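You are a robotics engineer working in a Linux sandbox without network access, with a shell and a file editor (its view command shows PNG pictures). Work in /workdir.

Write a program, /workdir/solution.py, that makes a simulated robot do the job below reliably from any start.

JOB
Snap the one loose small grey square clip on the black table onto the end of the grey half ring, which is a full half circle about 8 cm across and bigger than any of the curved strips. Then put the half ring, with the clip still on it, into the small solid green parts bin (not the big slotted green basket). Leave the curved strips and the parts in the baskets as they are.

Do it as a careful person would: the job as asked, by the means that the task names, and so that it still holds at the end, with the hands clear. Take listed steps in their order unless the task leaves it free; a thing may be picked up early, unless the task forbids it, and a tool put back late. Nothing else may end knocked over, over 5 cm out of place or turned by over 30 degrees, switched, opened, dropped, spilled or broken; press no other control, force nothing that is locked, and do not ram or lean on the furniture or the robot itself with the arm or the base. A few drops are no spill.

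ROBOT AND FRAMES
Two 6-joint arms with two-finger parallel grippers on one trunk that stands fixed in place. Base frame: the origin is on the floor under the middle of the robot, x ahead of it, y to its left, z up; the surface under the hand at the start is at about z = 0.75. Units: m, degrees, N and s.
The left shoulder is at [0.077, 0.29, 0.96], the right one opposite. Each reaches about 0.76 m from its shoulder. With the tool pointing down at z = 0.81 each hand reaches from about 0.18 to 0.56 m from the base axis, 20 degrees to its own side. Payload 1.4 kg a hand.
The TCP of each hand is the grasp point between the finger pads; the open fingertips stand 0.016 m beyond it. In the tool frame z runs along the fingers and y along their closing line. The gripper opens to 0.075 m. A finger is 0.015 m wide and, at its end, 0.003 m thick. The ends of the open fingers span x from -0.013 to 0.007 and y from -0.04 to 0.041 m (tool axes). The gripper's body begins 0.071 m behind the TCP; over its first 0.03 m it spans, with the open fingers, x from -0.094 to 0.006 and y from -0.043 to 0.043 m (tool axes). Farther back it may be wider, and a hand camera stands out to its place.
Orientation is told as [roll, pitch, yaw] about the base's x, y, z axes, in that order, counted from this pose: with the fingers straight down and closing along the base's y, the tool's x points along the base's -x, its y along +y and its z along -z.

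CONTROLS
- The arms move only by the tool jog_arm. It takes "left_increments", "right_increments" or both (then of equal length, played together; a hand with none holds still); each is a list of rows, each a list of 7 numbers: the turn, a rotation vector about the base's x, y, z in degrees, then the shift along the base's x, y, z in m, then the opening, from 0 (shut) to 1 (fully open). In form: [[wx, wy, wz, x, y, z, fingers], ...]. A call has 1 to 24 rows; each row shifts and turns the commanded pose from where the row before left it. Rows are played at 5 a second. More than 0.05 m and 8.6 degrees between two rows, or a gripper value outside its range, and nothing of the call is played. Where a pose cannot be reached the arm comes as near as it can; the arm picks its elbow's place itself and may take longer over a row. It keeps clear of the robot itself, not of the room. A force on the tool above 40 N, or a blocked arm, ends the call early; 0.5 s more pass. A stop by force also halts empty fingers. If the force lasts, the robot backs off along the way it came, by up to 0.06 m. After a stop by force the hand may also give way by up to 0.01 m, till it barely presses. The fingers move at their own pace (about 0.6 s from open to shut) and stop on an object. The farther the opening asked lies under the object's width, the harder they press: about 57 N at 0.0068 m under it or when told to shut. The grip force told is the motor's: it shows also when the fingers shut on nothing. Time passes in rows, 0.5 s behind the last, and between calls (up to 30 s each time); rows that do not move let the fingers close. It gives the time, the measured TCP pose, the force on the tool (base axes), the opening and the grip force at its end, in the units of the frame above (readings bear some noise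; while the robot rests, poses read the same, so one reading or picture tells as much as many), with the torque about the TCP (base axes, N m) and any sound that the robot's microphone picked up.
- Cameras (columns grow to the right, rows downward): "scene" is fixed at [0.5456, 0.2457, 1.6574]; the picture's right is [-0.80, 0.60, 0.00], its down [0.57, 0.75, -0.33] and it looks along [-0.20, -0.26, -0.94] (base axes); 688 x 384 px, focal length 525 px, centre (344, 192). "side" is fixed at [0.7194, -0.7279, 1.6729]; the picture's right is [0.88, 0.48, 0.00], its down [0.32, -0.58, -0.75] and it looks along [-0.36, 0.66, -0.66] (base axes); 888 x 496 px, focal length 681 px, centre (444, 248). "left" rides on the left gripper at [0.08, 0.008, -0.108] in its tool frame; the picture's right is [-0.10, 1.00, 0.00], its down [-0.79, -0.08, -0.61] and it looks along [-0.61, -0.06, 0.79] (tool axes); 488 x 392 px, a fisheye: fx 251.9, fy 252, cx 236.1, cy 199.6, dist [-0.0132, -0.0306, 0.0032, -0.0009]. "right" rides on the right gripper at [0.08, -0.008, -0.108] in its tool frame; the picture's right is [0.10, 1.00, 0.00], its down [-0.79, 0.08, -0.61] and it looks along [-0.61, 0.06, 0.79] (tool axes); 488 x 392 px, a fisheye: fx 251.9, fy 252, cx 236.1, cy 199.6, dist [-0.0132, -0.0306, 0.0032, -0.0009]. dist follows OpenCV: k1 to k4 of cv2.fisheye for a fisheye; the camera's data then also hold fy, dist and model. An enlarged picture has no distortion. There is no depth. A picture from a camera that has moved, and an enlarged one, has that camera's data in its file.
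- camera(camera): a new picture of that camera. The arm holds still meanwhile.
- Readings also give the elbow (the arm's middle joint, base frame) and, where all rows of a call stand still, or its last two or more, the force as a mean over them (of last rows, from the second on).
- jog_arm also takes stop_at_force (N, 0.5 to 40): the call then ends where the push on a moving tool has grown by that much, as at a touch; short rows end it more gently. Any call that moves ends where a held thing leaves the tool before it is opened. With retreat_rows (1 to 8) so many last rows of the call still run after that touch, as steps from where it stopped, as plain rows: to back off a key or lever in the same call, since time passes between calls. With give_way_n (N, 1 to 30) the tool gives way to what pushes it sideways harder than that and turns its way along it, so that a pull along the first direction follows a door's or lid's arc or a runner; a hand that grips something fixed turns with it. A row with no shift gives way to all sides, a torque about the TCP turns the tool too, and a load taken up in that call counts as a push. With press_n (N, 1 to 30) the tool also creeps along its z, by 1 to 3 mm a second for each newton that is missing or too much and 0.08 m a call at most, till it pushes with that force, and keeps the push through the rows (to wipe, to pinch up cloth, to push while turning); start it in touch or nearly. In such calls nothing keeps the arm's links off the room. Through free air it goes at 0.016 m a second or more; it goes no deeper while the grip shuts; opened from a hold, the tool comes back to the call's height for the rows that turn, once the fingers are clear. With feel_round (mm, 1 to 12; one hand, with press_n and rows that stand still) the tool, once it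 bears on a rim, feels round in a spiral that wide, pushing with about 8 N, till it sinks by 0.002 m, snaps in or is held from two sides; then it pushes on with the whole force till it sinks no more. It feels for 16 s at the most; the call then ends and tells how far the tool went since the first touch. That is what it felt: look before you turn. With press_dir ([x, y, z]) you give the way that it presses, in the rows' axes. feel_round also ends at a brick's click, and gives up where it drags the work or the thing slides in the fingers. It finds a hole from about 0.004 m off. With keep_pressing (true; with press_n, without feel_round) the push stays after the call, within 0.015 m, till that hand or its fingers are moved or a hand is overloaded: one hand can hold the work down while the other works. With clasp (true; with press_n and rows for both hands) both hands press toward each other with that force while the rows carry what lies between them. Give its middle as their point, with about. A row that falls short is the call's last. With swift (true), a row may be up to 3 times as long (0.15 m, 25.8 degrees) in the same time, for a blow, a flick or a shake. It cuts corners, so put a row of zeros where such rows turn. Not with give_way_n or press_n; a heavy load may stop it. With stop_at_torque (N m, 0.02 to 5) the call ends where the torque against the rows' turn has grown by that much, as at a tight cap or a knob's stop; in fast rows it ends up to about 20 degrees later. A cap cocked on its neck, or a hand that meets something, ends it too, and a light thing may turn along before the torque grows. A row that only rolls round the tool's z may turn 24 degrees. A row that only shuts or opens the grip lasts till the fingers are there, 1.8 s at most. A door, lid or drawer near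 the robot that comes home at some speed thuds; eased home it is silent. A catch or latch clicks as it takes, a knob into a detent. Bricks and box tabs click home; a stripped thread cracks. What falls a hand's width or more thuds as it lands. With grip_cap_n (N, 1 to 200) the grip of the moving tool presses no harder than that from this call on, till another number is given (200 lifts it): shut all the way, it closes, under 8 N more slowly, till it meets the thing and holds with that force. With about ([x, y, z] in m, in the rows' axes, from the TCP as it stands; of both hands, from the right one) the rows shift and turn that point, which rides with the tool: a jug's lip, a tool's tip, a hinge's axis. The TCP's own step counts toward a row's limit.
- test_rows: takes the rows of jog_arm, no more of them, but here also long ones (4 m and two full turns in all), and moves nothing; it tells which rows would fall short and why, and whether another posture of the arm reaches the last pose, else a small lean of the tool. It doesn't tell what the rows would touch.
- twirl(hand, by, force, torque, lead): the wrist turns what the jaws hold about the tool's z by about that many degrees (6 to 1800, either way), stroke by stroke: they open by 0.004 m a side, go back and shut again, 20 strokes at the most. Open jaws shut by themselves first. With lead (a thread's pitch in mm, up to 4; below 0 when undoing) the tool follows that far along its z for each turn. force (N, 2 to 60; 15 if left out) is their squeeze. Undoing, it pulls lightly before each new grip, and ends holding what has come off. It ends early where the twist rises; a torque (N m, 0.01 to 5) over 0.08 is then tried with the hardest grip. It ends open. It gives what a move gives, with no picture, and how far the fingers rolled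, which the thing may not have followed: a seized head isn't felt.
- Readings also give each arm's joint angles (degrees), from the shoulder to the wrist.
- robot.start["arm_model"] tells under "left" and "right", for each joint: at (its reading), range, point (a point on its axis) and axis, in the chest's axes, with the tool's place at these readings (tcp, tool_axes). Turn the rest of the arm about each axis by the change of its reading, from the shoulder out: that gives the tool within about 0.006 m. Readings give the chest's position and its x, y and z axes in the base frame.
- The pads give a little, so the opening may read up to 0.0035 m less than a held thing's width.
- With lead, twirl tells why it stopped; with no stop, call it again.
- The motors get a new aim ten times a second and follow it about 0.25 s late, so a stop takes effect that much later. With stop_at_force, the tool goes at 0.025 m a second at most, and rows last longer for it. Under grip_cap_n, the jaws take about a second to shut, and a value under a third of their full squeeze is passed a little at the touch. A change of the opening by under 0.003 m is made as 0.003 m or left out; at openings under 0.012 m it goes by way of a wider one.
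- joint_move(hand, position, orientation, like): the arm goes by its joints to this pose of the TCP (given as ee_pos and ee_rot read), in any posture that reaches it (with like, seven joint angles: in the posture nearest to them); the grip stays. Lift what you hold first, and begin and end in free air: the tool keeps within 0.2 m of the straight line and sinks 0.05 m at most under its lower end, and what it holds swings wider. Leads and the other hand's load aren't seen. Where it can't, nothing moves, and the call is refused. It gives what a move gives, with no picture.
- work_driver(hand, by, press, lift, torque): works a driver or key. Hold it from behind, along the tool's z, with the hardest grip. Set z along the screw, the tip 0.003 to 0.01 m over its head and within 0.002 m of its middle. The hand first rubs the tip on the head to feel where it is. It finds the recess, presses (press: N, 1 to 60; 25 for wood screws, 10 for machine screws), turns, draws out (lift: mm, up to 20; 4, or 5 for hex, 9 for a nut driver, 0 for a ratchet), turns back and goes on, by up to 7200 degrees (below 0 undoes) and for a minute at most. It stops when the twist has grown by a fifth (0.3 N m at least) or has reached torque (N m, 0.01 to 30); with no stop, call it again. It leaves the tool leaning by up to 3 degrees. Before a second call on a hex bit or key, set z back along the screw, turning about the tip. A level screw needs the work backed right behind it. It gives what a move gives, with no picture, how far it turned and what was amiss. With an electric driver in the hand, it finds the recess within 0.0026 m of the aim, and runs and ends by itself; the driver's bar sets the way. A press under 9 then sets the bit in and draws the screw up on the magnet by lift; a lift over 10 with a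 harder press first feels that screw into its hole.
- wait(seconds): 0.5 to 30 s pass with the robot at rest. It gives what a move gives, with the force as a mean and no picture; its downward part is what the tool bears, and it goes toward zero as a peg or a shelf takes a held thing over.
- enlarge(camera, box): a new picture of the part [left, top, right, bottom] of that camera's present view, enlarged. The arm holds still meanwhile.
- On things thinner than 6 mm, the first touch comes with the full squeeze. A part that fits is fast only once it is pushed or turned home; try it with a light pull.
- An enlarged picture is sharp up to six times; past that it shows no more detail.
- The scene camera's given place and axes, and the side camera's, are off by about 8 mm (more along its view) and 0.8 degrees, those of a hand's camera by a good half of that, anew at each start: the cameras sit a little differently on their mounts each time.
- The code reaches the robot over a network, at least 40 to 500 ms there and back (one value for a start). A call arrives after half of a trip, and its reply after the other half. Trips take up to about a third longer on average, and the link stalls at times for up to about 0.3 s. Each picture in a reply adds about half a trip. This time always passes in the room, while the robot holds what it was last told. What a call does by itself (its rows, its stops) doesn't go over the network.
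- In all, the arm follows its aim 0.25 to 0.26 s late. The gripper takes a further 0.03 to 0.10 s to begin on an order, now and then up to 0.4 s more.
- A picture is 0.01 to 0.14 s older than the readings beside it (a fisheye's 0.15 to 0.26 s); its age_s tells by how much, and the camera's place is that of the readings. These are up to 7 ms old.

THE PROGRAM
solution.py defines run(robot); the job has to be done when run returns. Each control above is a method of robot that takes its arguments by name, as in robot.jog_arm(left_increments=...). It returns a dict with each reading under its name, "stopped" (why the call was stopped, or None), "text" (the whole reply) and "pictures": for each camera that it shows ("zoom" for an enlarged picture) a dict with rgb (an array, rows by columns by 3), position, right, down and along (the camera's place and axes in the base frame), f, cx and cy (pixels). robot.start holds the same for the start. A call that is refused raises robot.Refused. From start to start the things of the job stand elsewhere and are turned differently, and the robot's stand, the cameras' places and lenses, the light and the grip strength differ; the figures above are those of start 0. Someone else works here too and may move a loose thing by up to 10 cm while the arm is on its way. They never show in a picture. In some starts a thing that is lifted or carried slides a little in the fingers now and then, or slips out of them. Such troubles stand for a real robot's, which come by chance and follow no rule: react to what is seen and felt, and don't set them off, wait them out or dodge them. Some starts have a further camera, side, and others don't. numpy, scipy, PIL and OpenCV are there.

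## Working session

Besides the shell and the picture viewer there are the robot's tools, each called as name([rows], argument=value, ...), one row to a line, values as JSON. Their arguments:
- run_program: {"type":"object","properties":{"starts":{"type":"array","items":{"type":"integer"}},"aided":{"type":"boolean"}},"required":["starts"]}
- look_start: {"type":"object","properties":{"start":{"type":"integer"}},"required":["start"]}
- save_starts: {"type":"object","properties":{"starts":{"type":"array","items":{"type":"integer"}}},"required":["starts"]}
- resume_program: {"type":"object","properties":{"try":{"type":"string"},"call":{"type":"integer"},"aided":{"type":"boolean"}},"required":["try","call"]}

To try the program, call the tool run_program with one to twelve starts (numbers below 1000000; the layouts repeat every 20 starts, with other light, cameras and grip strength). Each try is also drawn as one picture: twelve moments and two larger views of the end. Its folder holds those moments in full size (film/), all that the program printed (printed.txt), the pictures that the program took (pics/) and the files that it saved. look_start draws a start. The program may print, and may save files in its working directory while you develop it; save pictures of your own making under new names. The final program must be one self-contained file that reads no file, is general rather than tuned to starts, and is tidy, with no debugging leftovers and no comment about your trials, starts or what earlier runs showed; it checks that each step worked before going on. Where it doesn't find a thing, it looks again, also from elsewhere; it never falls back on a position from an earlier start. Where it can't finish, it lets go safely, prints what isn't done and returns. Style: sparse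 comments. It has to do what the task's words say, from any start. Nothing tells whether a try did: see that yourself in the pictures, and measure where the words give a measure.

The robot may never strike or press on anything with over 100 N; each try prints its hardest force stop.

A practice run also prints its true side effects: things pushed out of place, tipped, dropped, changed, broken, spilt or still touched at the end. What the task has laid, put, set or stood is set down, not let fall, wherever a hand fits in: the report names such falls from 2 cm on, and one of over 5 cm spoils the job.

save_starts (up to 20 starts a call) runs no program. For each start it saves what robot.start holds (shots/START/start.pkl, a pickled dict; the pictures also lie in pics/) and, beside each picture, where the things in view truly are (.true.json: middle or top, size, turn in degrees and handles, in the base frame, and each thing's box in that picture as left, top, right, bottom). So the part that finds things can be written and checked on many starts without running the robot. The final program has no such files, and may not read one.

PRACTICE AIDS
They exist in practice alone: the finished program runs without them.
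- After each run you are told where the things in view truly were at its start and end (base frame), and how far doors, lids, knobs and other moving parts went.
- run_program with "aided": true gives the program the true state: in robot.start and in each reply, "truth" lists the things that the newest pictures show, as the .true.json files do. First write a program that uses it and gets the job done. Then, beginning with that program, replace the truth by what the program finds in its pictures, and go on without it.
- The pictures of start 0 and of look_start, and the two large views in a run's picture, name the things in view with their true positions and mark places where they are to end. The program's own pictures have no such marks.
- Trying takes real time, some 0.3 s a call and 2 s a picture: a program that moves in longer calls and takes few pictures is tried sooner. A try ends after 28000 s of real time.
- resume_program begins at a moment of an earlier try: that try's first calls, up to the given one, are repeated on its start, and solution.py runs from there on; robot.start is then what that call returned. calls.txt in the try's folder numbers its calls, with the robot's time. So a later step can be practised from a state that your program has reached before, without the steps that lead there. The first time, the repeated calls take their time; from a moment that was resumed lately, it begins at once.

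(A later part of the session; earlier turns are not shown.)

run_program(starts=[1,2,3,5,8,11], aided=true)

```text
start 1: the program ran to its end; ended at 21 s after 18 calls; force stops 0; side effects: none; picture: runs/025_start1/film.png
truly, at the start (base frame, m): half ring middle [0.402, 0.025, 0.754], turned -103.0 degrees; green spare bin middle [0.489, 0.311, 0.787], turned 112.0 degrees; grey clip middle [0.377, -0.12, 0.752], turned -90.0 degrees; counter key middle [0.429, -0.24, 0.808], slid to -0.0 (shut 0.0, open 0.006); tally counter middle [0.425, -0.24, 0.773], turned -90.0 degrees; reset knob middle [0.427, -0.269, 0.78], turned to -0.0 degrees (shut 0.0, open 360.0)
truly, at the end (base frame, m): half ring middle [0.402, 0.025, 0.754], turned -103.0 degrees; green spare bin middle [0.489, 0.311, 0.787], turned 112.0 degrees; counter key middle [0.429, -0.24, 0.808], slid to -0.0 (shut 0.0, open 0.006); reset knob middle [0.427, -0.269, 0.78], turned to -0.0 degrees (shut 0.0, open 360.0); tally counter middle [0.425, -0.24, 0.773], turned -90.0 degrees; parts scale tare button middle [0.414, -0.473, 0.769], slid to -0.0 (shut 0.0, open 0.002); grey clip middle [0.377, -0.12, 0.752], turned -90.0 degrees; long curved strip middle [0.729, 0.21, 0.765], turned 91.0 degrees; white sachet middle [0.753, 0.292, 0.754]; curved strip middle [0.727, 0.196, 0.76], turned 69.0 degrees; parts scale middle [0.5, -0.418, 0.759], turned -90.0 degrees; short curved strip middle [0.754, 0.236, 0.757], turned 77.0 degrees; short curved strip middle [0.722, 0.168, 0.756], turned 145.0 degrees; curved strip middle [0.744, 0.182, 0.757], turned -173.0 degrees; short curved strip middle [0.774, 0.259, 0.754], turned -131.0 degrees; curved strip middle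 [0.769, 0.23, 0.76], turned -75.0 degrees
truly, parts that move: counter key slides from 0 (shut) to 6 (open) mm: -0 at the start, -0 to -0 on the way, -0 at the end; reset knob turns from 0 (shut) to 360 (open) degrees: -0 at the start, -0 to -0 on the way, -0 at the end; parts scale tare button slides from 0 (shut) to 2 (open) mm: -0 at the start, -0 to -0 on the way, -0 at the end
[3 3] calibrate left 0.619 [ 6.43  0.66 -8.57]
[5 6] calibrate right 0.67 [-3.76  4.93  1.18]
[7 9] TEXT taken
[10 15] TEXT left hand out of reach, approached as far as the arm can: row 12 (row 12: joint 4 at its end (1 is at the shoulder); short by 0.006 m and 0.0 degrees)
[11 15] TEXT taken
[13 18] TEXT left hand out of reach, approached as far as the arm can: row 8 (row 8: joint 4 at its end (1 is at the shoulder); short by 0.011 m and 0.0 degrees)
[14 18] TEXT taken
[17 20] TEXT taken

start 2: the program ran to its end; ended at 19 s after 18 calls; force stops 0; side effects: none; picture: runs/025_start2/film.png
truly, at the start (base frame, m): half ring middle [0.452, 0.025, 0.754], turned -103.0 degrees; green spare bin middle [0.566, 0.245, 0.787], turned -112.0 degrees; grey clip middle [0.427, -0.12, 0.752], turned -90.0 degrees; counter key middle [0.479, -0.24, 0.808], slid to -0.0 (shut 0.0, open 0.006); tally counter middle [0.475, -0.24, 0.773], turned -90.0 degrees; reset knob middle [0.477, -0.269, 0.78], turned to -0.0 degrees (shut 0.0, open 360.0)
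truly, at the end (base frame, m): half ring middle [0.452, 0.025, 0.754], turned -103.0 degrees; green spare bin middle [0.566, 0.245, 0.787], turned -112.0 degrees; counter key middle [0.479, -0.24, 0.808], slid to -0.0 (shut 0.0, open 0.006); reset knob middle [0.477, -0.269, 0.78], turned to -0.0 degrees (shut 0.0, open 360.0); tally counter middle [0.475, -0.24, 0.773], turned -90.0 degrees; grey clip middle [0.427, -0.12, 0.752], turned -90.0 degrees; parts scale tare button middle [0.464, -0.473, 0.769], slid to -0.0 (shut 0.0, open 0.002); parts scale middle [0.55, -0.418, 0.759], turned -90.0 degrees; curved strip middle [0.732, 0.091, 0.751], turned -147.0 degrees; short curved strip middle [0.772, 0.168, 0.756], turned 145.0 degrees; curved strip middle [0.777, 0.196, 0.76], turned 69.0 degrees; long curved strip middle [0.779, 0.21, 0.765], turned 91.0 degrees; short curved strip middle [0.779, 0.133, 0.754], turned 159.0 degrees; curved strip middle [0.794, 0.182, 0.757], turned -173.0 degrees; long curved strip middle [0.787, 0.109, 0.767], turned 125.0 degrees; curved strip middle [0.801, 0.177, 0.762], turned -126.0 degrees
truly, parts that move: counter key slides from 0 (shut) to 6 (open) mm: -0 at the start, -0 to -0 on the way, -0 at the end; reset knob turns from 0 (shut) to 360 (open) degrees: -0 at the start, -0 to -0 on the way, -0 at the end; parts scale tare button slides from 0 (shut) to 2 (open) mm: -0 at the start, -0 to -0 on the way, -0 at the end
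[3 3] calibrate left 0.727 [-7.11  2.8   3.58]
[5 6] calibrate right 0.713 [-5.65  5.55  0.53]
[7 8] TEXT taken
[10 15] TEXT left hand out of reach, approached as far as the arm can: row 12 (row 12: joint 4 at its end (1 is at the shoulder); short by 0.02 m and 0.0 degrees)
[11 15] TEXT taken
[13 17] TEXT left hand out of reach, approached as far as the arm can: row 8 (row 8: joint 4 at its end (1 is at the shoulder); short by 0.01 m and 0.0 degrees)
[14 17] TEXT taken
[16 19] TEXT left hand out of reach, approached as far as the arm can: row 2 (row 2: joint 4 at its end (1 is at the shoulder); short by 0.018 m and 0.0 degrees)
[17 19] TEXT taken

start 3: the program ran to its end; ended at 22 s after 18 calls; force stops 0; side effects: none; picture: runs/025_start3/film.png
truly, at the start (base frame, m): half ring middle [0.402, -0.025, 0.754], turned -103.0 degrees; green spare bin middle [0.512, 0.147, 0.787], turned -13.0 degrees; grey clip middle [0.377, -0.17, 0.752], turned -90.0 degrees; counter key middle [0.429, -0.29, 0.808], slid to -0.0 (shut 0.0, open 0.006); tally counter middle [0.425, -0.29, 0.773], turned -90.0 degrees; reset knob middle [0.427, -0.319, 0.78], turned to -0.0 degrees (shut 0.0, open 360.0); parts scale middle [0.5, -0.468, 0.759], turned -90.0 degrees
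truly, at the end (base frame, m): half ring middle [0.402, -0.025, 0.754], turned -103.0 degrees; green spare bin middle [0.512, 0.147, 0.787], turned -13.0 degrees; counter key middle [0.429, -0.29, 0.808], slid to -0.0 (shut 0.0, open 0.006); reset knob middle [0.427, -0.319, 0.78], turned to -0.0 degrees (shut 0.0, open 360.0); tally counter middle [0.425, -0.29, 0.773], turned -90.0 degrees; grey clip middle [0.377, -0.17, 0.752], turned -90.0 degrees; curved strip middle [0.682, 0.041, 0.751], turned -147.0 degrees; parts scale tare button middle [0.414, -0.523, 0.769], slid to -0.0 (shut 0.0, open 0.002); long curved strip middle [0.729, 0.16, 0.765], turned 91.0 degrees; curved strip middle [0.727, 0.146, 0.76], turned 69.0 degrees; short curved strip middle [0.722, 0.118, 0.756], turned 145.0 degrees; parts scale middle [0.5, -0.468, 0.759], turned -90.0 degrees; curved strip middle [0.744, 0.132, 0.757], turned -173.0 degrees; short curved strip middle [0.729, 0.083, 0.754], turned 159.0 degrees; curved strip middle [0.751, 0.127, 0.762], turned -126.0 degrees; short curved strip middle [0.754, 0.186, 0.757], turned 77.0 degrees
truly, parts that move: counter key slides from 0 (shut) to 6 (open) mm: -0 at the start, -0 to -0 on the way, -0 at the end; reset knob turns from 0 (shut) to 360 (open) degrees: -0 at the start, -0 to -0 on the way, -0 at the end; parts scale tare button slides from 0 (shut) to 2 (open) mm: -0 at the start, -0 to -0 on the way, -0 at the end
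[3 3] calibrate left 0.807 [-2.59  2.03  1.24]
[5 6] calibrate right 0.686 [ 1.82 -2.79 -0.38]
[7 9] TEXT taken
[10 15] TEXT left hand out of reach, approached as far as the arm can: row 10 (row 10: joint 4 at its end (1 is at the shoulder); short by 0.02 m and 0.0 degrees)
[11 15] TEXT taken
[13 19] TEXT left hand out of reach, approached as far as the arm can: row 9 (row 9: joint 4 at its end (1 is at the shoulder); short by 0.01 m and 0.0 degrees)
[14 19] TEXT taken
[16 21] TEXT left hand out of reach, approached as far as the arm can: row 1 (row 1: joint 4 at its end (1 is at the shoulder); short by 0.009 m and 0.0 degrees)
[17 21] TEXT taken

start 5: the program ran to its end; ended at 17 s after 18 calls; force stops 0; side effects: none; picture: runs/025_start5/film.png
truly, at the start (base frame, m): half ring middle [0.402, -0.025, 0.754], turned -103.0 degrees; green spare bin middle [0.575, 0.211, 0.787], turned -93.0 degrees; grey clip middle [0.377, -0.17, 0.752], turned -90.0 degrees; counter key middle [0.429, -0.29, 0.808], slid to -0.0 (shut 0.0, open 0.006); tally counter middle [0.425, -0.29, 0.773], turned -90.0 degrees; reset knob middle [0.427, -0.319, 0.78], turned to -0.0 degrees (shut 0.0, open 360.0)
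truly, at the end (base frame, m): half ring middle [0.402, -0.025, 0.754], turned -103.0 degrees; green spare bin middle [0.575, 0.211, 0.787], turned -93.0 degrees; counter key middle [0.429, -0.29, 0.808], slid to -0.0 (shut 0.0, open 0.006); reset knob middle [0.427, -0.319, 0.78], turned to -0.0 degrees (shut 0.0, open 360.0); tally counter middle [0.425, -0.29, 0.773], turned -90.0 degrees; grey clip middle [0.377, -0.17, 0.752], turned -90.0 degrees; curved strip middle [0.682, 0.041, 0.751], turned -147.0 degrees; parts scale tare button middle [0.414, -0.523, 0.769], slid to -0.0 (shut 0.0, open 0.002); parts scale middle [0.5, -0.468, 0.759], turned -90.0 degrees; short curved strip middle [0.722, 0.118, 0.756], turned 145.0 degrees; curved strip middle [0.727, 0.146, 0.76], turned 69.0 degrees; long curved strip middle [0.729, 0.16, 0.765], turned 91.0 degrees; curved strip middle [0.744, 0.132, 0.757], turned -173.0 degrees; short curved strip middle [0.729, 0.083, 0.754], turned 159.0 degrees; long curved strip middle [0.737, 0.059, 0.767], turned 125.0 degrees; curved strip middle [0.741, 0.1, 0.754], turned -151.0 degrees
truly, parts that move: counter key slides from 0 (shut) to 6 (open) mm: -0 at the start, -0 to -0 on the way, -0 at the end; reset knob turns from 0 (shut) to 360 (open) degrees: -0 at the start, -0 to -0 on the way, -0 at the end; parts scale tare button slides from 0 (shut) to 2 (open) mm: -0 at the start, -0 to -0 on the way, -0 at the end
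[3 3] calibrate left 0.676 [ 3.19  2.84 -2.8 ]
[5 6] calibrate right 0.594 [-2.97  4.52 10.58]
[7 8] TEXT taken
[10 13] TEXT left hand out of reach, approached as far as the arm can: row 10 (row 10: joint 4 at its end (1 is at the shoulder); short by 0.019 m and 0.0 degrees)
[11 13] TEXT taken
[13 15] TEXT left hand out of reach, approached as far as the arm can: row 6 (row 6: joint 4 at its end (1 is at the shoulder); short by 0.01 m and 1.0 degrees)
[14 15] TEXT taken
[16 17] TEXT left hand out of reach, approached as far as the arm can: row 2 (row 2: joint 4 at its end (1 is at the shoulder); short by 0.019 m and 0.0 degrees)
[17 17] TEXT taken

start 8: the program ran to its end; ended at 20 s after 18 calls; force stops 0; side effects: none; picture: runs/025_start8/film.png
truly, at the start (base frame, m): half ring middle [0.402, -0.025, 0.754], turned -103.0 degrees; green spare bin middle [0.502, 0.174, 0.787], turned 162.0 degrees; grey clip middle [0.377, -0.17, 0.752], turned -90.0 degrees; counter key middle [0.429, -0.29, 0.808], slid to -0.0 (shut 0.0, open 0.006); tally counter middle [0.425, -0.29, 0.773], turned -90.0 degrees; reset knob middle [0.427, -0.319, 0.78], turned to -0.0 degrees (shut 0.0, open 360.0)
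truly, at the end (base frame, m): half ring middle [0.402, -0.025, 0.754], turned -103.0 degrees; green spare bin middle [0.502, 0.174, 0.787], turned 162.0 degrees; counter key middle [0.429, -0.29, 0.808], slid to -0.0 (shut 0.0, open 0.006); reset knob middle [0.427, -0.319, 0.78], turned to -0.0 degrees (shut 0.0, open 360.0); tally counter middle [0.425, -0.29, 0.773], turned -90.0 degrees; grey clip middle [0.377, -0.17, 0.752], turned -90.0 degrees; curved strip middle [0.682, 0.041, 0.751], turned -147.0 degrees; parts scale tare button middle [0.414, -0.523, 0.769], slid to -0.0 (shut 0.0, open 0.002); long curved strip middle [0.729, 0.16, 0.765], turned 91.0 degrees; curved strip middle [0.727, 0.146, 0.76], turned 69.0 degrees; short curved strip middle [0.722, 0.118, 0.756], turned 145.0 degrees; parts scale middle [0.5, -0.468, 0.759], turned -90.0 degrees; curved strip middle [0.744, 0.132, 0.757], turned -173.0 degrees; short curved strip middle [0.729, 0.083, 0.754], turned 159.0 degrees; short curved strip middle [0.754, 0.144, 0.755], turned -31.0 degrees; curved strip middle [0.751, 0.127, 0.762], turned -126.0 degrees
truly, parts that move: counter key slides from 0 (shut) to 6 (open) mm: -0 at the start, -0 to -0 on the way, -0 at the end; reset knob turns from 0 (shut) to 360 (open) degrees: -0 at the start, -0 to -0 on the way, -0 at the end; parts scale tare button slides from 0 (shut) to 2 (open) mm: -0 at the start, -0 to -0 on the way, -0 at the end
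[3 3] calibrate left 0.783 [ 3.93  2.54 -5.15]
[5 6] calibrate right 0.758 [-2.9  -1.55 -0.38]
[7 9] TEXT taken
[10 15] TEXT left hand out of reach, approached as far as the arm can: row 10 (row 10: joint 4 at its end (1 is at the shoulder); short by 0.019 m and 0.0 degrees)
[11 15] TEXT taken
[13 18] TEXT left hand out of reach, approached as far as the arm can: row 9 (row 9: joint 4 at its end (1 is at the shoulder); short by 0.02 m and 1.0 degrees)
[14 18] TEXT taken
[16 19] TEXT left hand out of reach, approached as far as the arm can: row 2 (row 2: joint 4 at its end (1 is at the shoulder); short by 0.02 m and 1.0 degrees)
[17 19] TEXT taken

start 11: the program ran to its end; ended at 16 s after 18 calls; force stops 0; side effects: none; picture: runs/025_start11/film.png
truly, at the start (base frame, m): half ring middle [0.402, -0.075, 0.754], turned -103.0 degrees; green spare bin middle [0.548, 0.183, 0.787], turned 67.0 degrees; grey clip middle [0.377, -0.22, 0.752], turned -90.0 degrees; counter key middle [0.429, -0.34, 0.808], slid to -0.0 (shut 0.0, open 0.006); tally counter middle [0.425, -0.34, 0.773], turned -90.0 degrees; reset knob middle [0.427, -0.369, 0.78], turned to -0.0 degrees (shut 0.0, open 360.0)
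truly, at the end (base frame, m): half ring middle [0.402, -0.075, 0.754], turned -103.0 degrees; green spare bin middle [0.548, 0.183, 0.787], turned 67.0 degrees; counter key middle [0.429, -0.34, 0.808], slid to -0.0 (shut 0.0, open 0.006); tally counter middle [0.425, -0.34, 0.773], turned -90.0 degrees; reset knob middle [0.427, -0.369, 0.78], turned to -0.0 degrees (shut 0.0, open 360.0); grey clip middle [0.377, -0.22, 0.752], turned -90.0 degrees; long curved strip middle [0.729, 0.11, 0.765], turned 91.0 degrees; curved strip middle [0.727, 0.096, 0.76], turned 69.0 degrees; short curved strip middle [0.722, 0.068, 0.756], turned 145.0 degrees; curved strip middle [0.682, -0.009, 0.751], turned -147.0 degrees; curved strip middle [0.744, 0.082, 0.757], turned -173.0 degrees; parts scale tare button middle [0.414, -0.573, 0.769], slid to -0.0 (shut 0.0, open 0.002); white sachet middle [0.753, 0.192, 0.754]; short curved strip middle [0.754, 0.136, 0.757], turned 77.0 degrees; parts scale middle [0.5, -0.518, 0.759], turned -90.0 degrees; curved strip middle [0.751, 0.077, 0.762], turned -126.0 degrees
truly, parts that move: counter key slides from 0 (shut) to 6 (open) mm: -0 at the start, -0 to -0 on the way, -0 at the end; reset knob turns from 0 (shut) to 360 (open) degrees: -0 at the start, -0 to -0 on the way, -0 at the end; parts scale tare button slides from 0 (shut) to 2 (open) mm: -0 at the start, -0 to -0 on the way, -0 at the end
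[3 3] calibrate left 0.797 [ 7.2   5.79 -6.37]
[5 5] calibrate right 0.653 [ 2.02  2.04 -0.42]
[7 7] TEXT taken
[10 12] TEXT left hand out of reach, approached as far as the arm can: row 8 (row 8: joint 4 at its end (1 is at the shoulder); short by 0.011 m and 0.0 degrees)
[11 12] TEXT taken
[13 15] TEXT left hand out of reach, approached as far as the arm can: row 10 (row 10: joint 4 at its end (1 is at the shoulder); short by 0.02 m and 0.0 degrees)
[14 15] TEXT taken
[16 16] TEXT left hand out of reach, approached as far as the arm can: row 1 (row 1: joint 4 at its end (1 is at the shoulder); short by 0.01 m and 0.0 degrees)
[17 16] TEXT taken
```

```bash
cd /workdir; ls; ls dev; wc -l dev/*.py; cat dev/build.sh; cat dev/p1_geom.py
```

```text
__pycache__
dev
pics
runs
shots
solution.py
start0
base.py
build.sh
crop.py
dbg.py
e1.py
e2.py
e3.py
e4.py
e5.py
e6.py
e7.py
kin.py
lib.py
mont.py
p1_geom.py
p2_fit.py
p3_arm.py
p4_pair.py
t1.py
t2.py
t3.py
t4.py
t5.py
t6.py
t7.py
t8.py
t9.py
vis.py
   64 dev/base.py
   13 dev/crop.py
   68 dev/dbg.py
   63 dev/e1.py
   32 dev/e2.py
   21 dev/e3.py
   19 dev/e4.py
   23 dev/e5.py
   36 dev/e6.py
   21 dev/e7.py
   33 dev/kin.py
  636 dev/lib.py
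   14 dev/mont.py
  183 dev/p1_geom.py
  147 dev/p2_fit.py
  150 dev/p3_arm.py
   88 dev/p4_pair.py
   21 dev/t1.py
   23 dev/t2.py
   41 dev/t3.py
   44 dev/t4.py
   39 dev/t5.py
   12 dev/t6.py
   20 dev/t7.py
   16 dev/t8.py
   15 dev/t9.py
  131 dev/vis.py
 1973 total
#!/bin/bash
cd /workdir
cat dev/p1_geom.py dev/dbg.py dev/p2_fit.py dev/p3_arm.py dev/p4_pair.py > dev/lib.py
cat dev/lib.py "$@" > solution.py
python3 -m py_compile solution.py
"""Snap the grey clip onto the half ring and lay the two in the small green bin."""
import itertools

import cv2
import numpy as np
from scipy.spatial.transform import Rotation

MM = 1e-3
TABLE = 0.75
EX, EY, EZ = np.eye(3)
DOWN = np.diag([-1.0, 1.0, -1.0])
RNG = np.random.default_rng(0)


class Trouble(Exception):
    """A step did not work out."""


# ---------------------------------------------------------------- geometry

def rot(w):
    return cv2.Rodrigues(np.asarray(w, float))[0]


def turn(axis, degrees):
    return rot(np.asarray(axis) * np.radians(degrees))


def rotvec(R):
    return Rotation.from_matrix(R).as_rotvec()


def frame(R=np.eye(3), p=(0, 0, 0)):
    T = np.eye(4)
    T[:3, :3], T[:3, 3] = R, p
    return T


def shift(p):
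    return frame(p=p)


def inv(T):
    return frame(T[:3, :3].T, -T[:3, :3].T @ T[:3, 3])


def apply(T, P):
    return np.asarray(P) @ T[:3, :3].T + T[:3, 3]


def step(d):
    return frame(rot(d[3:]), d[:3])


def gap(A, B):
    """Shift and turn from frame A to frame B, in A's axes."""
    D = inv(A) @ B
    return np.r_[D[:3, 3], rotvec(D[:3, :3])]


def axes(*columns):
    u, _, v = np.linalg.svd(np.stack(columns, 1).astype(float))
    return u @ v


def norm(v):
    return float(np.linalg.norm(v))


# ---------------------------------------------------------------- shapes

class Shape:
    """Points P on a thing's edges, their directions D, and boxes that fill the thing."""

    def __init__(self, boxes, P=None, D=None):
        self.into = np.array([inv(T) for T, _ in boxes]).reshape(-1, 4, 4)
        self.half = np.array([h for _, h in boxes]).reshape(-1, 1, 3)
        self.P, self.D = P, D

    def local(self, P):
        return P @ self.into[:, :3, :3].transpose(0, 2, 1) + self.into[:, None, :3, 3]

    def contains(self, P):
        return (np.abs(self.local(P)) < self.half).all(2).any(0)

    def hides(self, P, eye):
        a = self.local(P)
        d = self.local(eye[None]) - a
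        d[np.abs(d) < 1e-12] = 1e-12
        t1, t2 = (1e-5 - self.half - a) / d, (self.half - 1e-5 - a) / d
        near, far = np.minimum(t1, t2).max(2), np.maximum(t1, t2).min(2)
        return ((near < far) & (far > 1e-4)).any(0)


def box(*spans):
    b = np.array(spans) * MM
    return shift(b.mean(1)), np.abs(b[:, 1] - b[:, 0]) / 2


def along(a, b, n):
    a, b = np.asarray(a, float), np.asarray(b, float)
    t = (np.arange(n)[:, None] + 0.5) / n
    return a + t * (b - a), np.tile((b - a) / norm(b - a), (n, 1))


def stacked(lines):
    return np.vstack([p for p, _ in lines]), np.vstack([d for _, d in lines])


def clip_shape():
    """x points out of the mouth, z toward the slatted plate; the other face is open at the mouth."""
    wide, plate, deep = (-4.6, 4.6), (0.93, 1.67), (-1.67, 1.67)
    boxes = [box((-2.24, 2.8), wide, (-1.67, -0.93)), box((-6.18, -5.4), wide, deep),
             box((-6.18, 6.18), (-1.23, 1.23), plate)]
    for s in (1, -1):
        boxes += [box((-6.95, 6.95), (s * 5.77, s * 7.15), (-2.22, 2.22)),
                  box((-6.35, 6.35), (s * 3.81, s * 4.6), deep),
                  box((-6.18, 6.18), (s * 2.13, s * 4.6), plate),
                  box((s * 4.89, s * 6.18), wide, plate)]
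        boxes += [box((e * 5.39, e * 6.65), (s * 4.6, s * 7.15), deep) for e in (1, -1)]
    lines = []
    for (T, h), k, u, v in itertools.product(boxes, range(3), (1, -1), (1, -1)):
        ends = [T[:3, 3] + np.roll([e, u, v], k) * h for e in (-1, 1)]
        lines.append(along(*ends, max(1, int(2 * h[k] / 4e-4))))
    P, D = stacked(lines)
    shape = Shape(boxes)
    filled = sum(shape.contains(P + 3e-5 * (u * np.roll(D, 1, 1) + v * np.roll(D, 2, 1))).astype(int)
                 for u in (1, -1) for v in (1, -1))
    _, first = np.unique(np.round(np.c_[P, D] / 2e-4), axis=0, return_index=True)
    keep = first[filled[first] % 2 == 1]
    shape.P, shape.D = P[keep], D[keep]
    return shape


STRAIGHT, RADIUS, HALF_WIDTH, HALF_THICK = 12.7 * MM, 33.3 * MM, 3.5 * MM, 0.71 * MM
LENGTH = STRAIGHT + np.pi * RADIUS


def ring_line(s):
    """Place, tangent and outward normal at s from the tip; x runs along the straight end, the arc bends to -z."""
    a = np.maximum(np.asarray(s) - STRAIGHT, 0) / RADIUS
    place = np.stack([np.minimum(s, STRAIGHT) + RADIUS * np.sin(a), 0 * a, RADIUS * (np.cos(a) - 1)], -1)
    return place, np.stack([np.cos(a), 0 * a, -np.sin(a)], -1), np.stack([np.sin(a), 0 * a, np.cos(a)], -1)


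def ring_shape():
    knots = ring_line(np.r_[0, np.linspace(STRAIGHT, LENGTH, 21)])[0]
    boxes = []
    for a, b in zip(knots, knots[1:]):
        d = (b - a) / norm(b - a)
        boxes.append((frame(axes(d, EY, np.cross(d, EY)), (a + b) / 2),
                      np.array([norm(b - a) / 2, HALF_WIDTH, HALF_THICK - 1.2e-4])))
    C, D, N = ring_line(np.r_[np.linspace(4e-4, 0.025, 45), np.linspace(0.026, LENGTH - 5e-4, 80)])
    lines = [(C + u * HALF_WIDTH * EY + v * HALF_THICK * N, D) for u in (1, -1) for v in (1, -1)]
    for end, u in itertools.product((0.0, LENGTH), (1, -1)):
        c, _, n = ring_line(end)
        w, t = HALF_WIDTH * EY, HALF_THICK * n
        lines += [along(c + u * t - 0.9 * w, c + u * t + 0.9 * w, 14), along(c + u * w - 0.7 * t, c + u * w + 0.7 * t, 4)]
    return Shape(boxes, *stacked(lines))


def finger_shape(opening):
    """The fingers' outline as their own hand's camera sees it, in the tool frame."""
    outline = [((6.5, 0, 15), (6.22, 0.05, 3), 16), ((6.5, 0.1, 15), (6.5, 1, 15), 4),
               ((6.5, 1.2, 15.8), (6.5, 2.2, 15.85), 4), ((5.93, 3.47, 13.5), (6.18, 7.71, -11), 30),
               ((6.18, 7.71, -11), (6.67, 11.39, -21), 16)]
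    return Shape([], *stacked([along(*((np.array([a, b]) * MM + EY * opening / 2) * [1, s, 1]), n)
                               for a, b, n in outline for s in (1, -1)]))


def behind_fingers(P, eye, opening):
    """Which points a hand's fingers cover from the eye, all in that hand's tool frame."""
    d = eye - P
    d /= np.linalg.norm(d, axis=1, keepdims=True)
    x, y, z = np.moveaxis(P[:, None] + d[:, None] * np.geomspace(4e-4, 0.07, 22)[:, None], 2, 0)
    y = np.abs(y) - opening / 2
    thick = np.interp(-z, [-0.016, 0.011, 0.06], [0.0036, 0.0083, 0.028])
    return ((z < 0.0158) & (x < 0.0075) & (x > -0.0075 - 0.7 * (0.016 - z)) & (y > -2e-4) & (y < thick)).any(1)


CLIP, RING = clip_shape(), ring_shape()
```

```bash
cd /workdir; cat dev/p2_fit.py dev/p3_arm.py
```

```text
# ---------------------------------------------------------------- fitting shapes to pictures

class View:
    """An undistorted picture and the camera's frame in whatever frame the fit is made."""

    def __init__(self, picture, T=None):
        self.rgb, self.f = picture['rgb'], picture['f']
        self.centre = np.array([picture['cx'], picture['cy']])
        self.T = camera_frame(picture) if T is None else T
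        self.smooth = cv2.GaussianBlur(self.rgb.astype(np.float32), (0, 0), 0.8)
        self.maps = {}

    def pixels(self, P):
        return self.centre + self.f * P[..., :2] / P[..., 2:]

    def outline(self, shape, T, which):
        """Camera coordinates, pixels and edge normals of those of the points that lie in the picture."""
        T = inv(self.T) @ T
        P = apply(T, shape.P[which])
        uv = self.pixels(P)
        d = self.pixels(P + 1e-4 * shape.D[which] @ T[:3, :3].T) - uv
        size = np.linalg.norm(d, axis=1)
        ok = (size > 2.5e-5 * self.f / P[:, 2]) & (uv > 3).all(1) & (uv < np.array(self.rgb.shape[1::-1]) - 4).all(1)
        return which[ok], P[ok], uv[ok], d[ok, ::-1] * [-1, 1] / size[ok, None]

    def seen(self, shape, T, covered=None):
        eye = self.T[:3, 3]
        which = np.flatnonzero(~shape.hides(shape.P, apply(inv(T), eye)))
        return which if covered is None else which[~covered(apply(T, shape.P[which]), eye)]

    def edges(self, uv, n, reach):
        """Offset along n to the likeliest edge within reach, and how clear that edge is."""
        if not len(uv):
            return np.zeros(0), np.zeros(0)
        k = np.arange(-reach - 1.5, reach + 1.6, 0.5)
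        profile = 0
        for aside in (-1.2, 0, 1.2):
            q = (uv[:, None] + k[:, None] * n[:, None] + aside * n[:, None, ::-1] * [1, -1] - 0.5).astype(np.float32)
            profile = profile + cv2.remap(self.smooth, q, None, cv2.INTER_CUBIC, borderMode=cv2.BORDER_REPLICATE) / 3
        g = np.linalg.norm(profile[:, 2:] - profile[:, :-2], axis=2)
        k, a, b, c = k[2:-2], g[:, :-2], g[:, 1:-1], g[:, 2:]
        merit = np.where((b >= a) & (b > c), b / (b + 8), 0) * np.exp(-(k / reach) ** 2)
        best = np.arange(len(uv)), merit.argmax(1)
        a, b, c = a[best], b[best], c[best]
        offset = k[best[1]] + 0.5 * np.clip(0.5 * (a - c) / np.minimum(a - 2 * b + c, -1e-6), -0.5, 0.5)
        return offset, np.where(merit[best] > 0, b ** 2 / (b ** 2 + 25), 0)

    def edge_maps(self, cell):
        """Edge strength in twelve directions, pooled over cells of that many pixels."""
        if cell not in self.maps:
            gx, gy = (cv2.Sobel(self.smooth, cv2.CV_32F, dx, 1 - dx) / 8 for dx in (1, 0))
            xx, xy, yy = (gx * gx).sum(2), (gx * gy).sum(2), (gy * gy).sum(2)
            whole, maps = xx + yy, []
            for a in np.arange(12) * np.pi / 12:
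                c, s = np.float32(np.cos(a)), np.float32(np.sin(a))
                part = (c * c * xx + 2 * c * s * xy + s * s * yy) / (whole + 1e-3)
                strength = cv2.dilate(whole / (whole + 25) * part ** 4, np.ones((cell, cell)))
                maps.append(cv2.GaussianBlur(strength[cell // 2::cell, cell // 2::cell], (0, 0), 0.5))
            self.maps[cell] = np.array(maps)
        return self.maps[cell]

    def slide(self, shape, T, which, reach, cell):
        """Slide a pose across the view, up to reach metres, to where its outline matches best."""
        _, P, uv, n = self.outline(shape, T, which)
        if len(P) < 8:
            return 0.0, T
        depth = P[:, 2].mean()
        r = int(reach * self.f / depth / cell) + 1
        maps = self.edge_maps(cell)
        bins = np.round(np.arctan2(n[:, 1], n[:, 0]) / np.pi * 12).astype(int) % 12
        total = np.zeros((2 * r + 1, 2 * r + 1), np.float32)
        for b, (u, v) in zip(bins, (uv // cell).astype(int)):
            u0, v0 = max(u - r, 0), max(v - r, 0)
            part = maps[b, v0:v + r + 1, u0:u + r + 1]
            total[v0 - v + r:v0 - v + r + part.shape[0], u0 - u + r:u0 - u + r + part.shape[1]] += part
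        v, u = np.unravel_index(total.argmax(), total.shape)
        move = np.array([u - r, v - r, 0]) * cell * depth / self.f
        return total.max() / len(which), shift(self.T[:3, :3] @ move) @ T

    def measure(self, shape, T, which, reach):
        """Edge offsets, their weights, and the points and gradients (in the fit's frame) they belong to."""
        _, P, uv, n = self.outline(shape, T, which)
        g = self.f / P[:, 2:] * np.c_[n, -(n * P[:, :2]).sum(1) / P[:, 2]]
        return (*self.edges(uv, n, reach), apply(self.T, P), g @ self.T[:3, :3].T)


def camera_frame(picture):
    return frame(axes(picture['right'], picture['down'], picture['along']), picture['position'])


def jacobian(T, P, g):
    g = g @ T[:3, :3]
    return np.c_[g, np.cross(apply(inv(T), P), g)]


def solve(J, offset, weight, reach, damping):
    d = np.zeros(J.shape[1])
    for _ in range(4):
        w = weight / (1 + ((offset - J @ d) / (0.25 * reach)) ** 2)
        d = np.linalg.solve(J.T @ (J * w[:, None]) + np.diag(damping), J.T @ (w * offset))
    return d, weight * np.exp(-(offset - J @ d) ** 2)


FREE, NO_TURN = [2e5] * 3 + [2e2] * 3, [2e5] * 3 + [1e12] * 3


def refine(view, shape, T, which, reaches, damping=FREE):
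    for reach in reaches:
        offset, weight, P, g = view.measure(shape, T, which, reach)
        d, good = solve(jacobian(T, P, g), offset, weight, reach, damping)
        T = T @ step(d)
    return good.sum() / max(len(good), 0.6 * len(which), 1), T


def locate(view, shape, guesses, reach, degrees, depth, covered=None, tries=60, damping=FREE):
    """Best pose near the guesses, and the share of its outline that the picture confirms."""
    def jitter(T, scale):
        middle = apply(T, shape.P.mean(0))
        ray = middle - view.T[:3, 3]
        d = np.r_[ray / norm(ray) * RNG.uniform(-depth, depth), np.radians(RNG.uniform(-1, 1, 3) * degrees)]
        return shift(middle) @ step(d * scale) @ shift(-middle) @ T

    def best(found, n):
        return sorted(found, key=lambda item: -item[0])[:n]

    results = []
    for guess in guesses:
        which = view.seen(shape, guess, covered)
        few = RNG.permutation(which)[:140]
        found = [view.slide(shape, jitter(guess, k > 0), few, reach, 4) for k in range(tries)]
        near = 8 * norm(guess[:3, 3] - view.T[:3, 3]) / view.f
        found = [view.slide(shape, jitter(T, 0.4 * (k > 0)), few, near, 2)
                 for _, T in best(found, 5) for k in range(max(1, tries // 6))]
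        found = [refine(view, shape, T, which, (5, 4, 3, 2), damping) for _, T in best(found, 6)]
        results.append(best(found, 1)[0])
    final = []
    for _, T in best(results, 3):
        which = view.seen(shape, T, covered)
        score, T = refine(view, shape, T, which, (3, 2, 2), damping)
        for _ in range(min(8, tries // 4)):
            start = view.slide(shape, jitter(T, 0.3), RNG.permutation(which)[:140], near, 2)[1]
            score, T = best([(score, T), refine(view, shape, start, which, (6, 4, 3, 2, 2), damping)], 1)[0]
        final.append(refine(view, shape, T, view.seen(shape, T, covered), (2, 2), damping))
    dbg_fit(view, shape, best(final, 1)[0], covered, [round(s, 2) for s, _ in final])  # dbg
    return best(final, 1)[0]


# ---------------------------------------------------------------- the arms

JOINTS = [0, 1, 3, 4, 5, 6]
WIDEST = 0.075


class Cell:
    """The robot's calls and its latest readings."""

    def __init__(self, robot):
        self.robot, self.now = robot, dict(robot.start)
        self.lenses = dict(robot.start['pictures'])

    def call(self, name, **arguments):
        reply = getattr(self.robot, name)(**arguments)
        self.now.update(reply)
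        dbg_call(name, arguments, reply)  # dbg
        return reply

    def zoom(self, camera, P, margin=0.0):
        """An enlarged picture that shows the points P, given in that camera's frame."""
        lens = self.lenses[camera]
        P = np.atleast_2d(P)
        flat = P[:, :2] / P[:, 2:]
        if lens.get('model') == 'fisheye':
            r = np.maximum(np.linalg.norm(P[:, :2], axis=1), 1e-9)
            angle = np.arctan2(r, P[:, 2])
            flat = P[:, :2] * (angle * np.polyval(np.r_[lens['dist'][::-1], 1], angle ** 2) / r)[:, None]
        uv = flat * lens['f'] + [lens['cx'], lens['cy']]
        size = np.array(lens['rgb'].shape[1::-1])
        half = np.ptp(uv, axis=0).max() / 2 + margin * lens['f'] / norm(P.mean(0))
        half = min(max(half, (size.max() if lens.get('model') == 'fisheye' else size.min()) / 12), size.min() / 2)
        middle = np.clip((uv.min(0) + uv.max(0)) / 2, half, size - half)
        corners = np.r_[np.floor(middle - half + 1e-6), np.floor(middle + half)]
        return self.call('enlarge', camera=camera, box=[int(c) for c in corners])['pictures']['zoom']


class Arm:
    def __init__(self, cell, side):
        self.cell, self.side = cell, side
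        model, chest = cell.robot.start['arm_model'][side], np.array(cell.now['chest position'])
        self.rest, self.limits = np.radians(model['at'])[JOINTS], np.radians(model['range'])[JOINTS]
        self.points, self.axes = np.array(model['point'])[JOINTS] + chest, np.array(model['axis'])[JOINTS]
        self.home = frame(axes(*model['tool_axes']), model['tcp'] + chest)
        self.mount = inv(self.pose) @ camera_frame(cell.lenses[side])
        self.grip = min(1.0, self.opening / WIDEST)
        self.holds = None

    def read(self, name):
        return self.cell.now[f'{self.side}_{name}']

    @property
    def pose(self):
        return frame(Rotation.from_euler('xyz', self.read('ee_rot'), degrees=True).as_matrix() @ DOWN,
                     self.read('ee_pos'))

    @property
    def opening(self):
        return self.read('opening')

    @property
    def joints(self):
        return np.radians(self.read('joint angles'))[JOINTS]

    def forward(self, q):
        T, points, directions = np.eye(4), [], []
        for point, axis, angle in zip(self.points, self.axes, q - self.rest):
            points.append(apply(T, point))
            directions.append(T[:3, :3] @ axis)
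            T = T @ frame(rot(axis * angle), point) @ shift(-point)
        T = T @ self.home
        return T, np.c_[np.cross(directions, T[:3, 3] - points), directions].T

    def inverse(self, T):
        """Joint angles for a tool pose and their least distance from a limit, in degrees (below 0: out of reach)."""
        weights = np.array([1, 1, 1, 0.2, 0.2, 0.2])
        for roll in (0, -100, 100):
            q = np.radians([25, 25, 100, 40, 90, roll])
            for _ in range(40):
                here, J = self.forward(q)
                e = np.r_[T[:3, 3] - here[:3, 3], rotvec(T[:3, :3] @ here[:3, :3].T)] * weights
                J = J * weights[:, None]
                d = np.linalg.solve(J.T @ J + 1e-5 * np.eye(6), J.T @ e)
                q = q + d * min(1, 0.4 / max(np.abs(d).max(), 1e-9))
                if norm(e) < 1e-5:
                    q = (q + np.pi) % (2 * np.pi) - np.pi
                    margin = np.degrees(min((q - self.limits[:, 0]).min(), (self.limits[:, 1] - q).min()))
                    if margin > -60:
                        return q, margin
                    break
        return q, -180.0

    def play(self, moves, **options):
        """Play rows of (shift, turn in radians), both in base axes."""
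        rows = [[*map(float, np.degrees(m[3:])), *map(float, m[:3]), float(self.grip)] for m in moves]
        for i in range(0, len(rows), 24):
            reply = self.cell.call('jog_arm', **{f'{self.side}_increments': rows[i:i + 24]}, **options)
            if reply['stopped']:
                return reply['stopped']
        return None

    def jog(self, p=(0, 0, 0), w=(0, 0, 0), pace=0.02, rest=0):
        n = int(max(norm(p) / pace, np.degrees(norm(w)) / 6)) + 1
        return self.play([np.r_[p, w] / n] * n + [np.zeros(6)] * rest)

    def miss(self, T):
        here = self.pose
        return T[:3, 3] - here[:3, 3], rotvec(T[:3, :3] @ here[:3, :3].T)

    def move(self, T, pace=0.02):
        """Go straight to a pose; a large turn takes the way round that the joints allow."""
        p, w = self.miss(T)
        if norm(w) < 0.5:
            return self.jog(p, w, pace)
        q0, q1 = self.joints, self.inverse(T)[0]
        n = int(max(norm(p) / pace, np.degrees(np.abs(q1 - q0).sum()) / 7)) + 1
        way = [self.forward(q0 + (q1 - q0) * k / n)[0][:3, :3] for k in range(n + 1)]
        way[0], way[-1] = self.pose[:3, :3], T[:3, :3]
        return self.play([np.r_[p / n, rotvec(b @ a.T)] for a, b in zip(way, way[1:])])

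    def settle(self, T, within=1.2 * MM, times=4):
        for _ in range(times):
            p, w = self.miss(T)
            if norm(p) < within and np.degrees(norm(w)) < 0.8:
                break
            self.move(T)

    def set_grip(self, opening):
        self.grip = min(1.0, opening / WIDEST)
        self.jog(rest=4)

    def look(self, P, margin=0.0):
        """An enlarged view of points given in the tool frame; fits in it are in the tool frame too."""
        return View(self.cell.zoom(self.side, apply(inv(self.mount), P), margin), self.mount)

    def covers(self, P, eye):
        return behind_fingers(P, eye, self.opening)

    def calibrate(self):
        """Find where the camera really sits from the fingers' outline."""
        self.set_grip(0.03)
        fingers = finger_shape(self.opening)
        view = self.look(fingers.P, 0.008)
        score, T = locate(view, fingers, [np.eye(4)], 0.012, 0, 0.012, tries=18, damping=NO_TURN)
        if score > 0.4:
            self.mount = inv(T) @ self.mount
        dbg('calibrate', self.side, score, T[:3, 3] / MM)  # dbg
        return score
```

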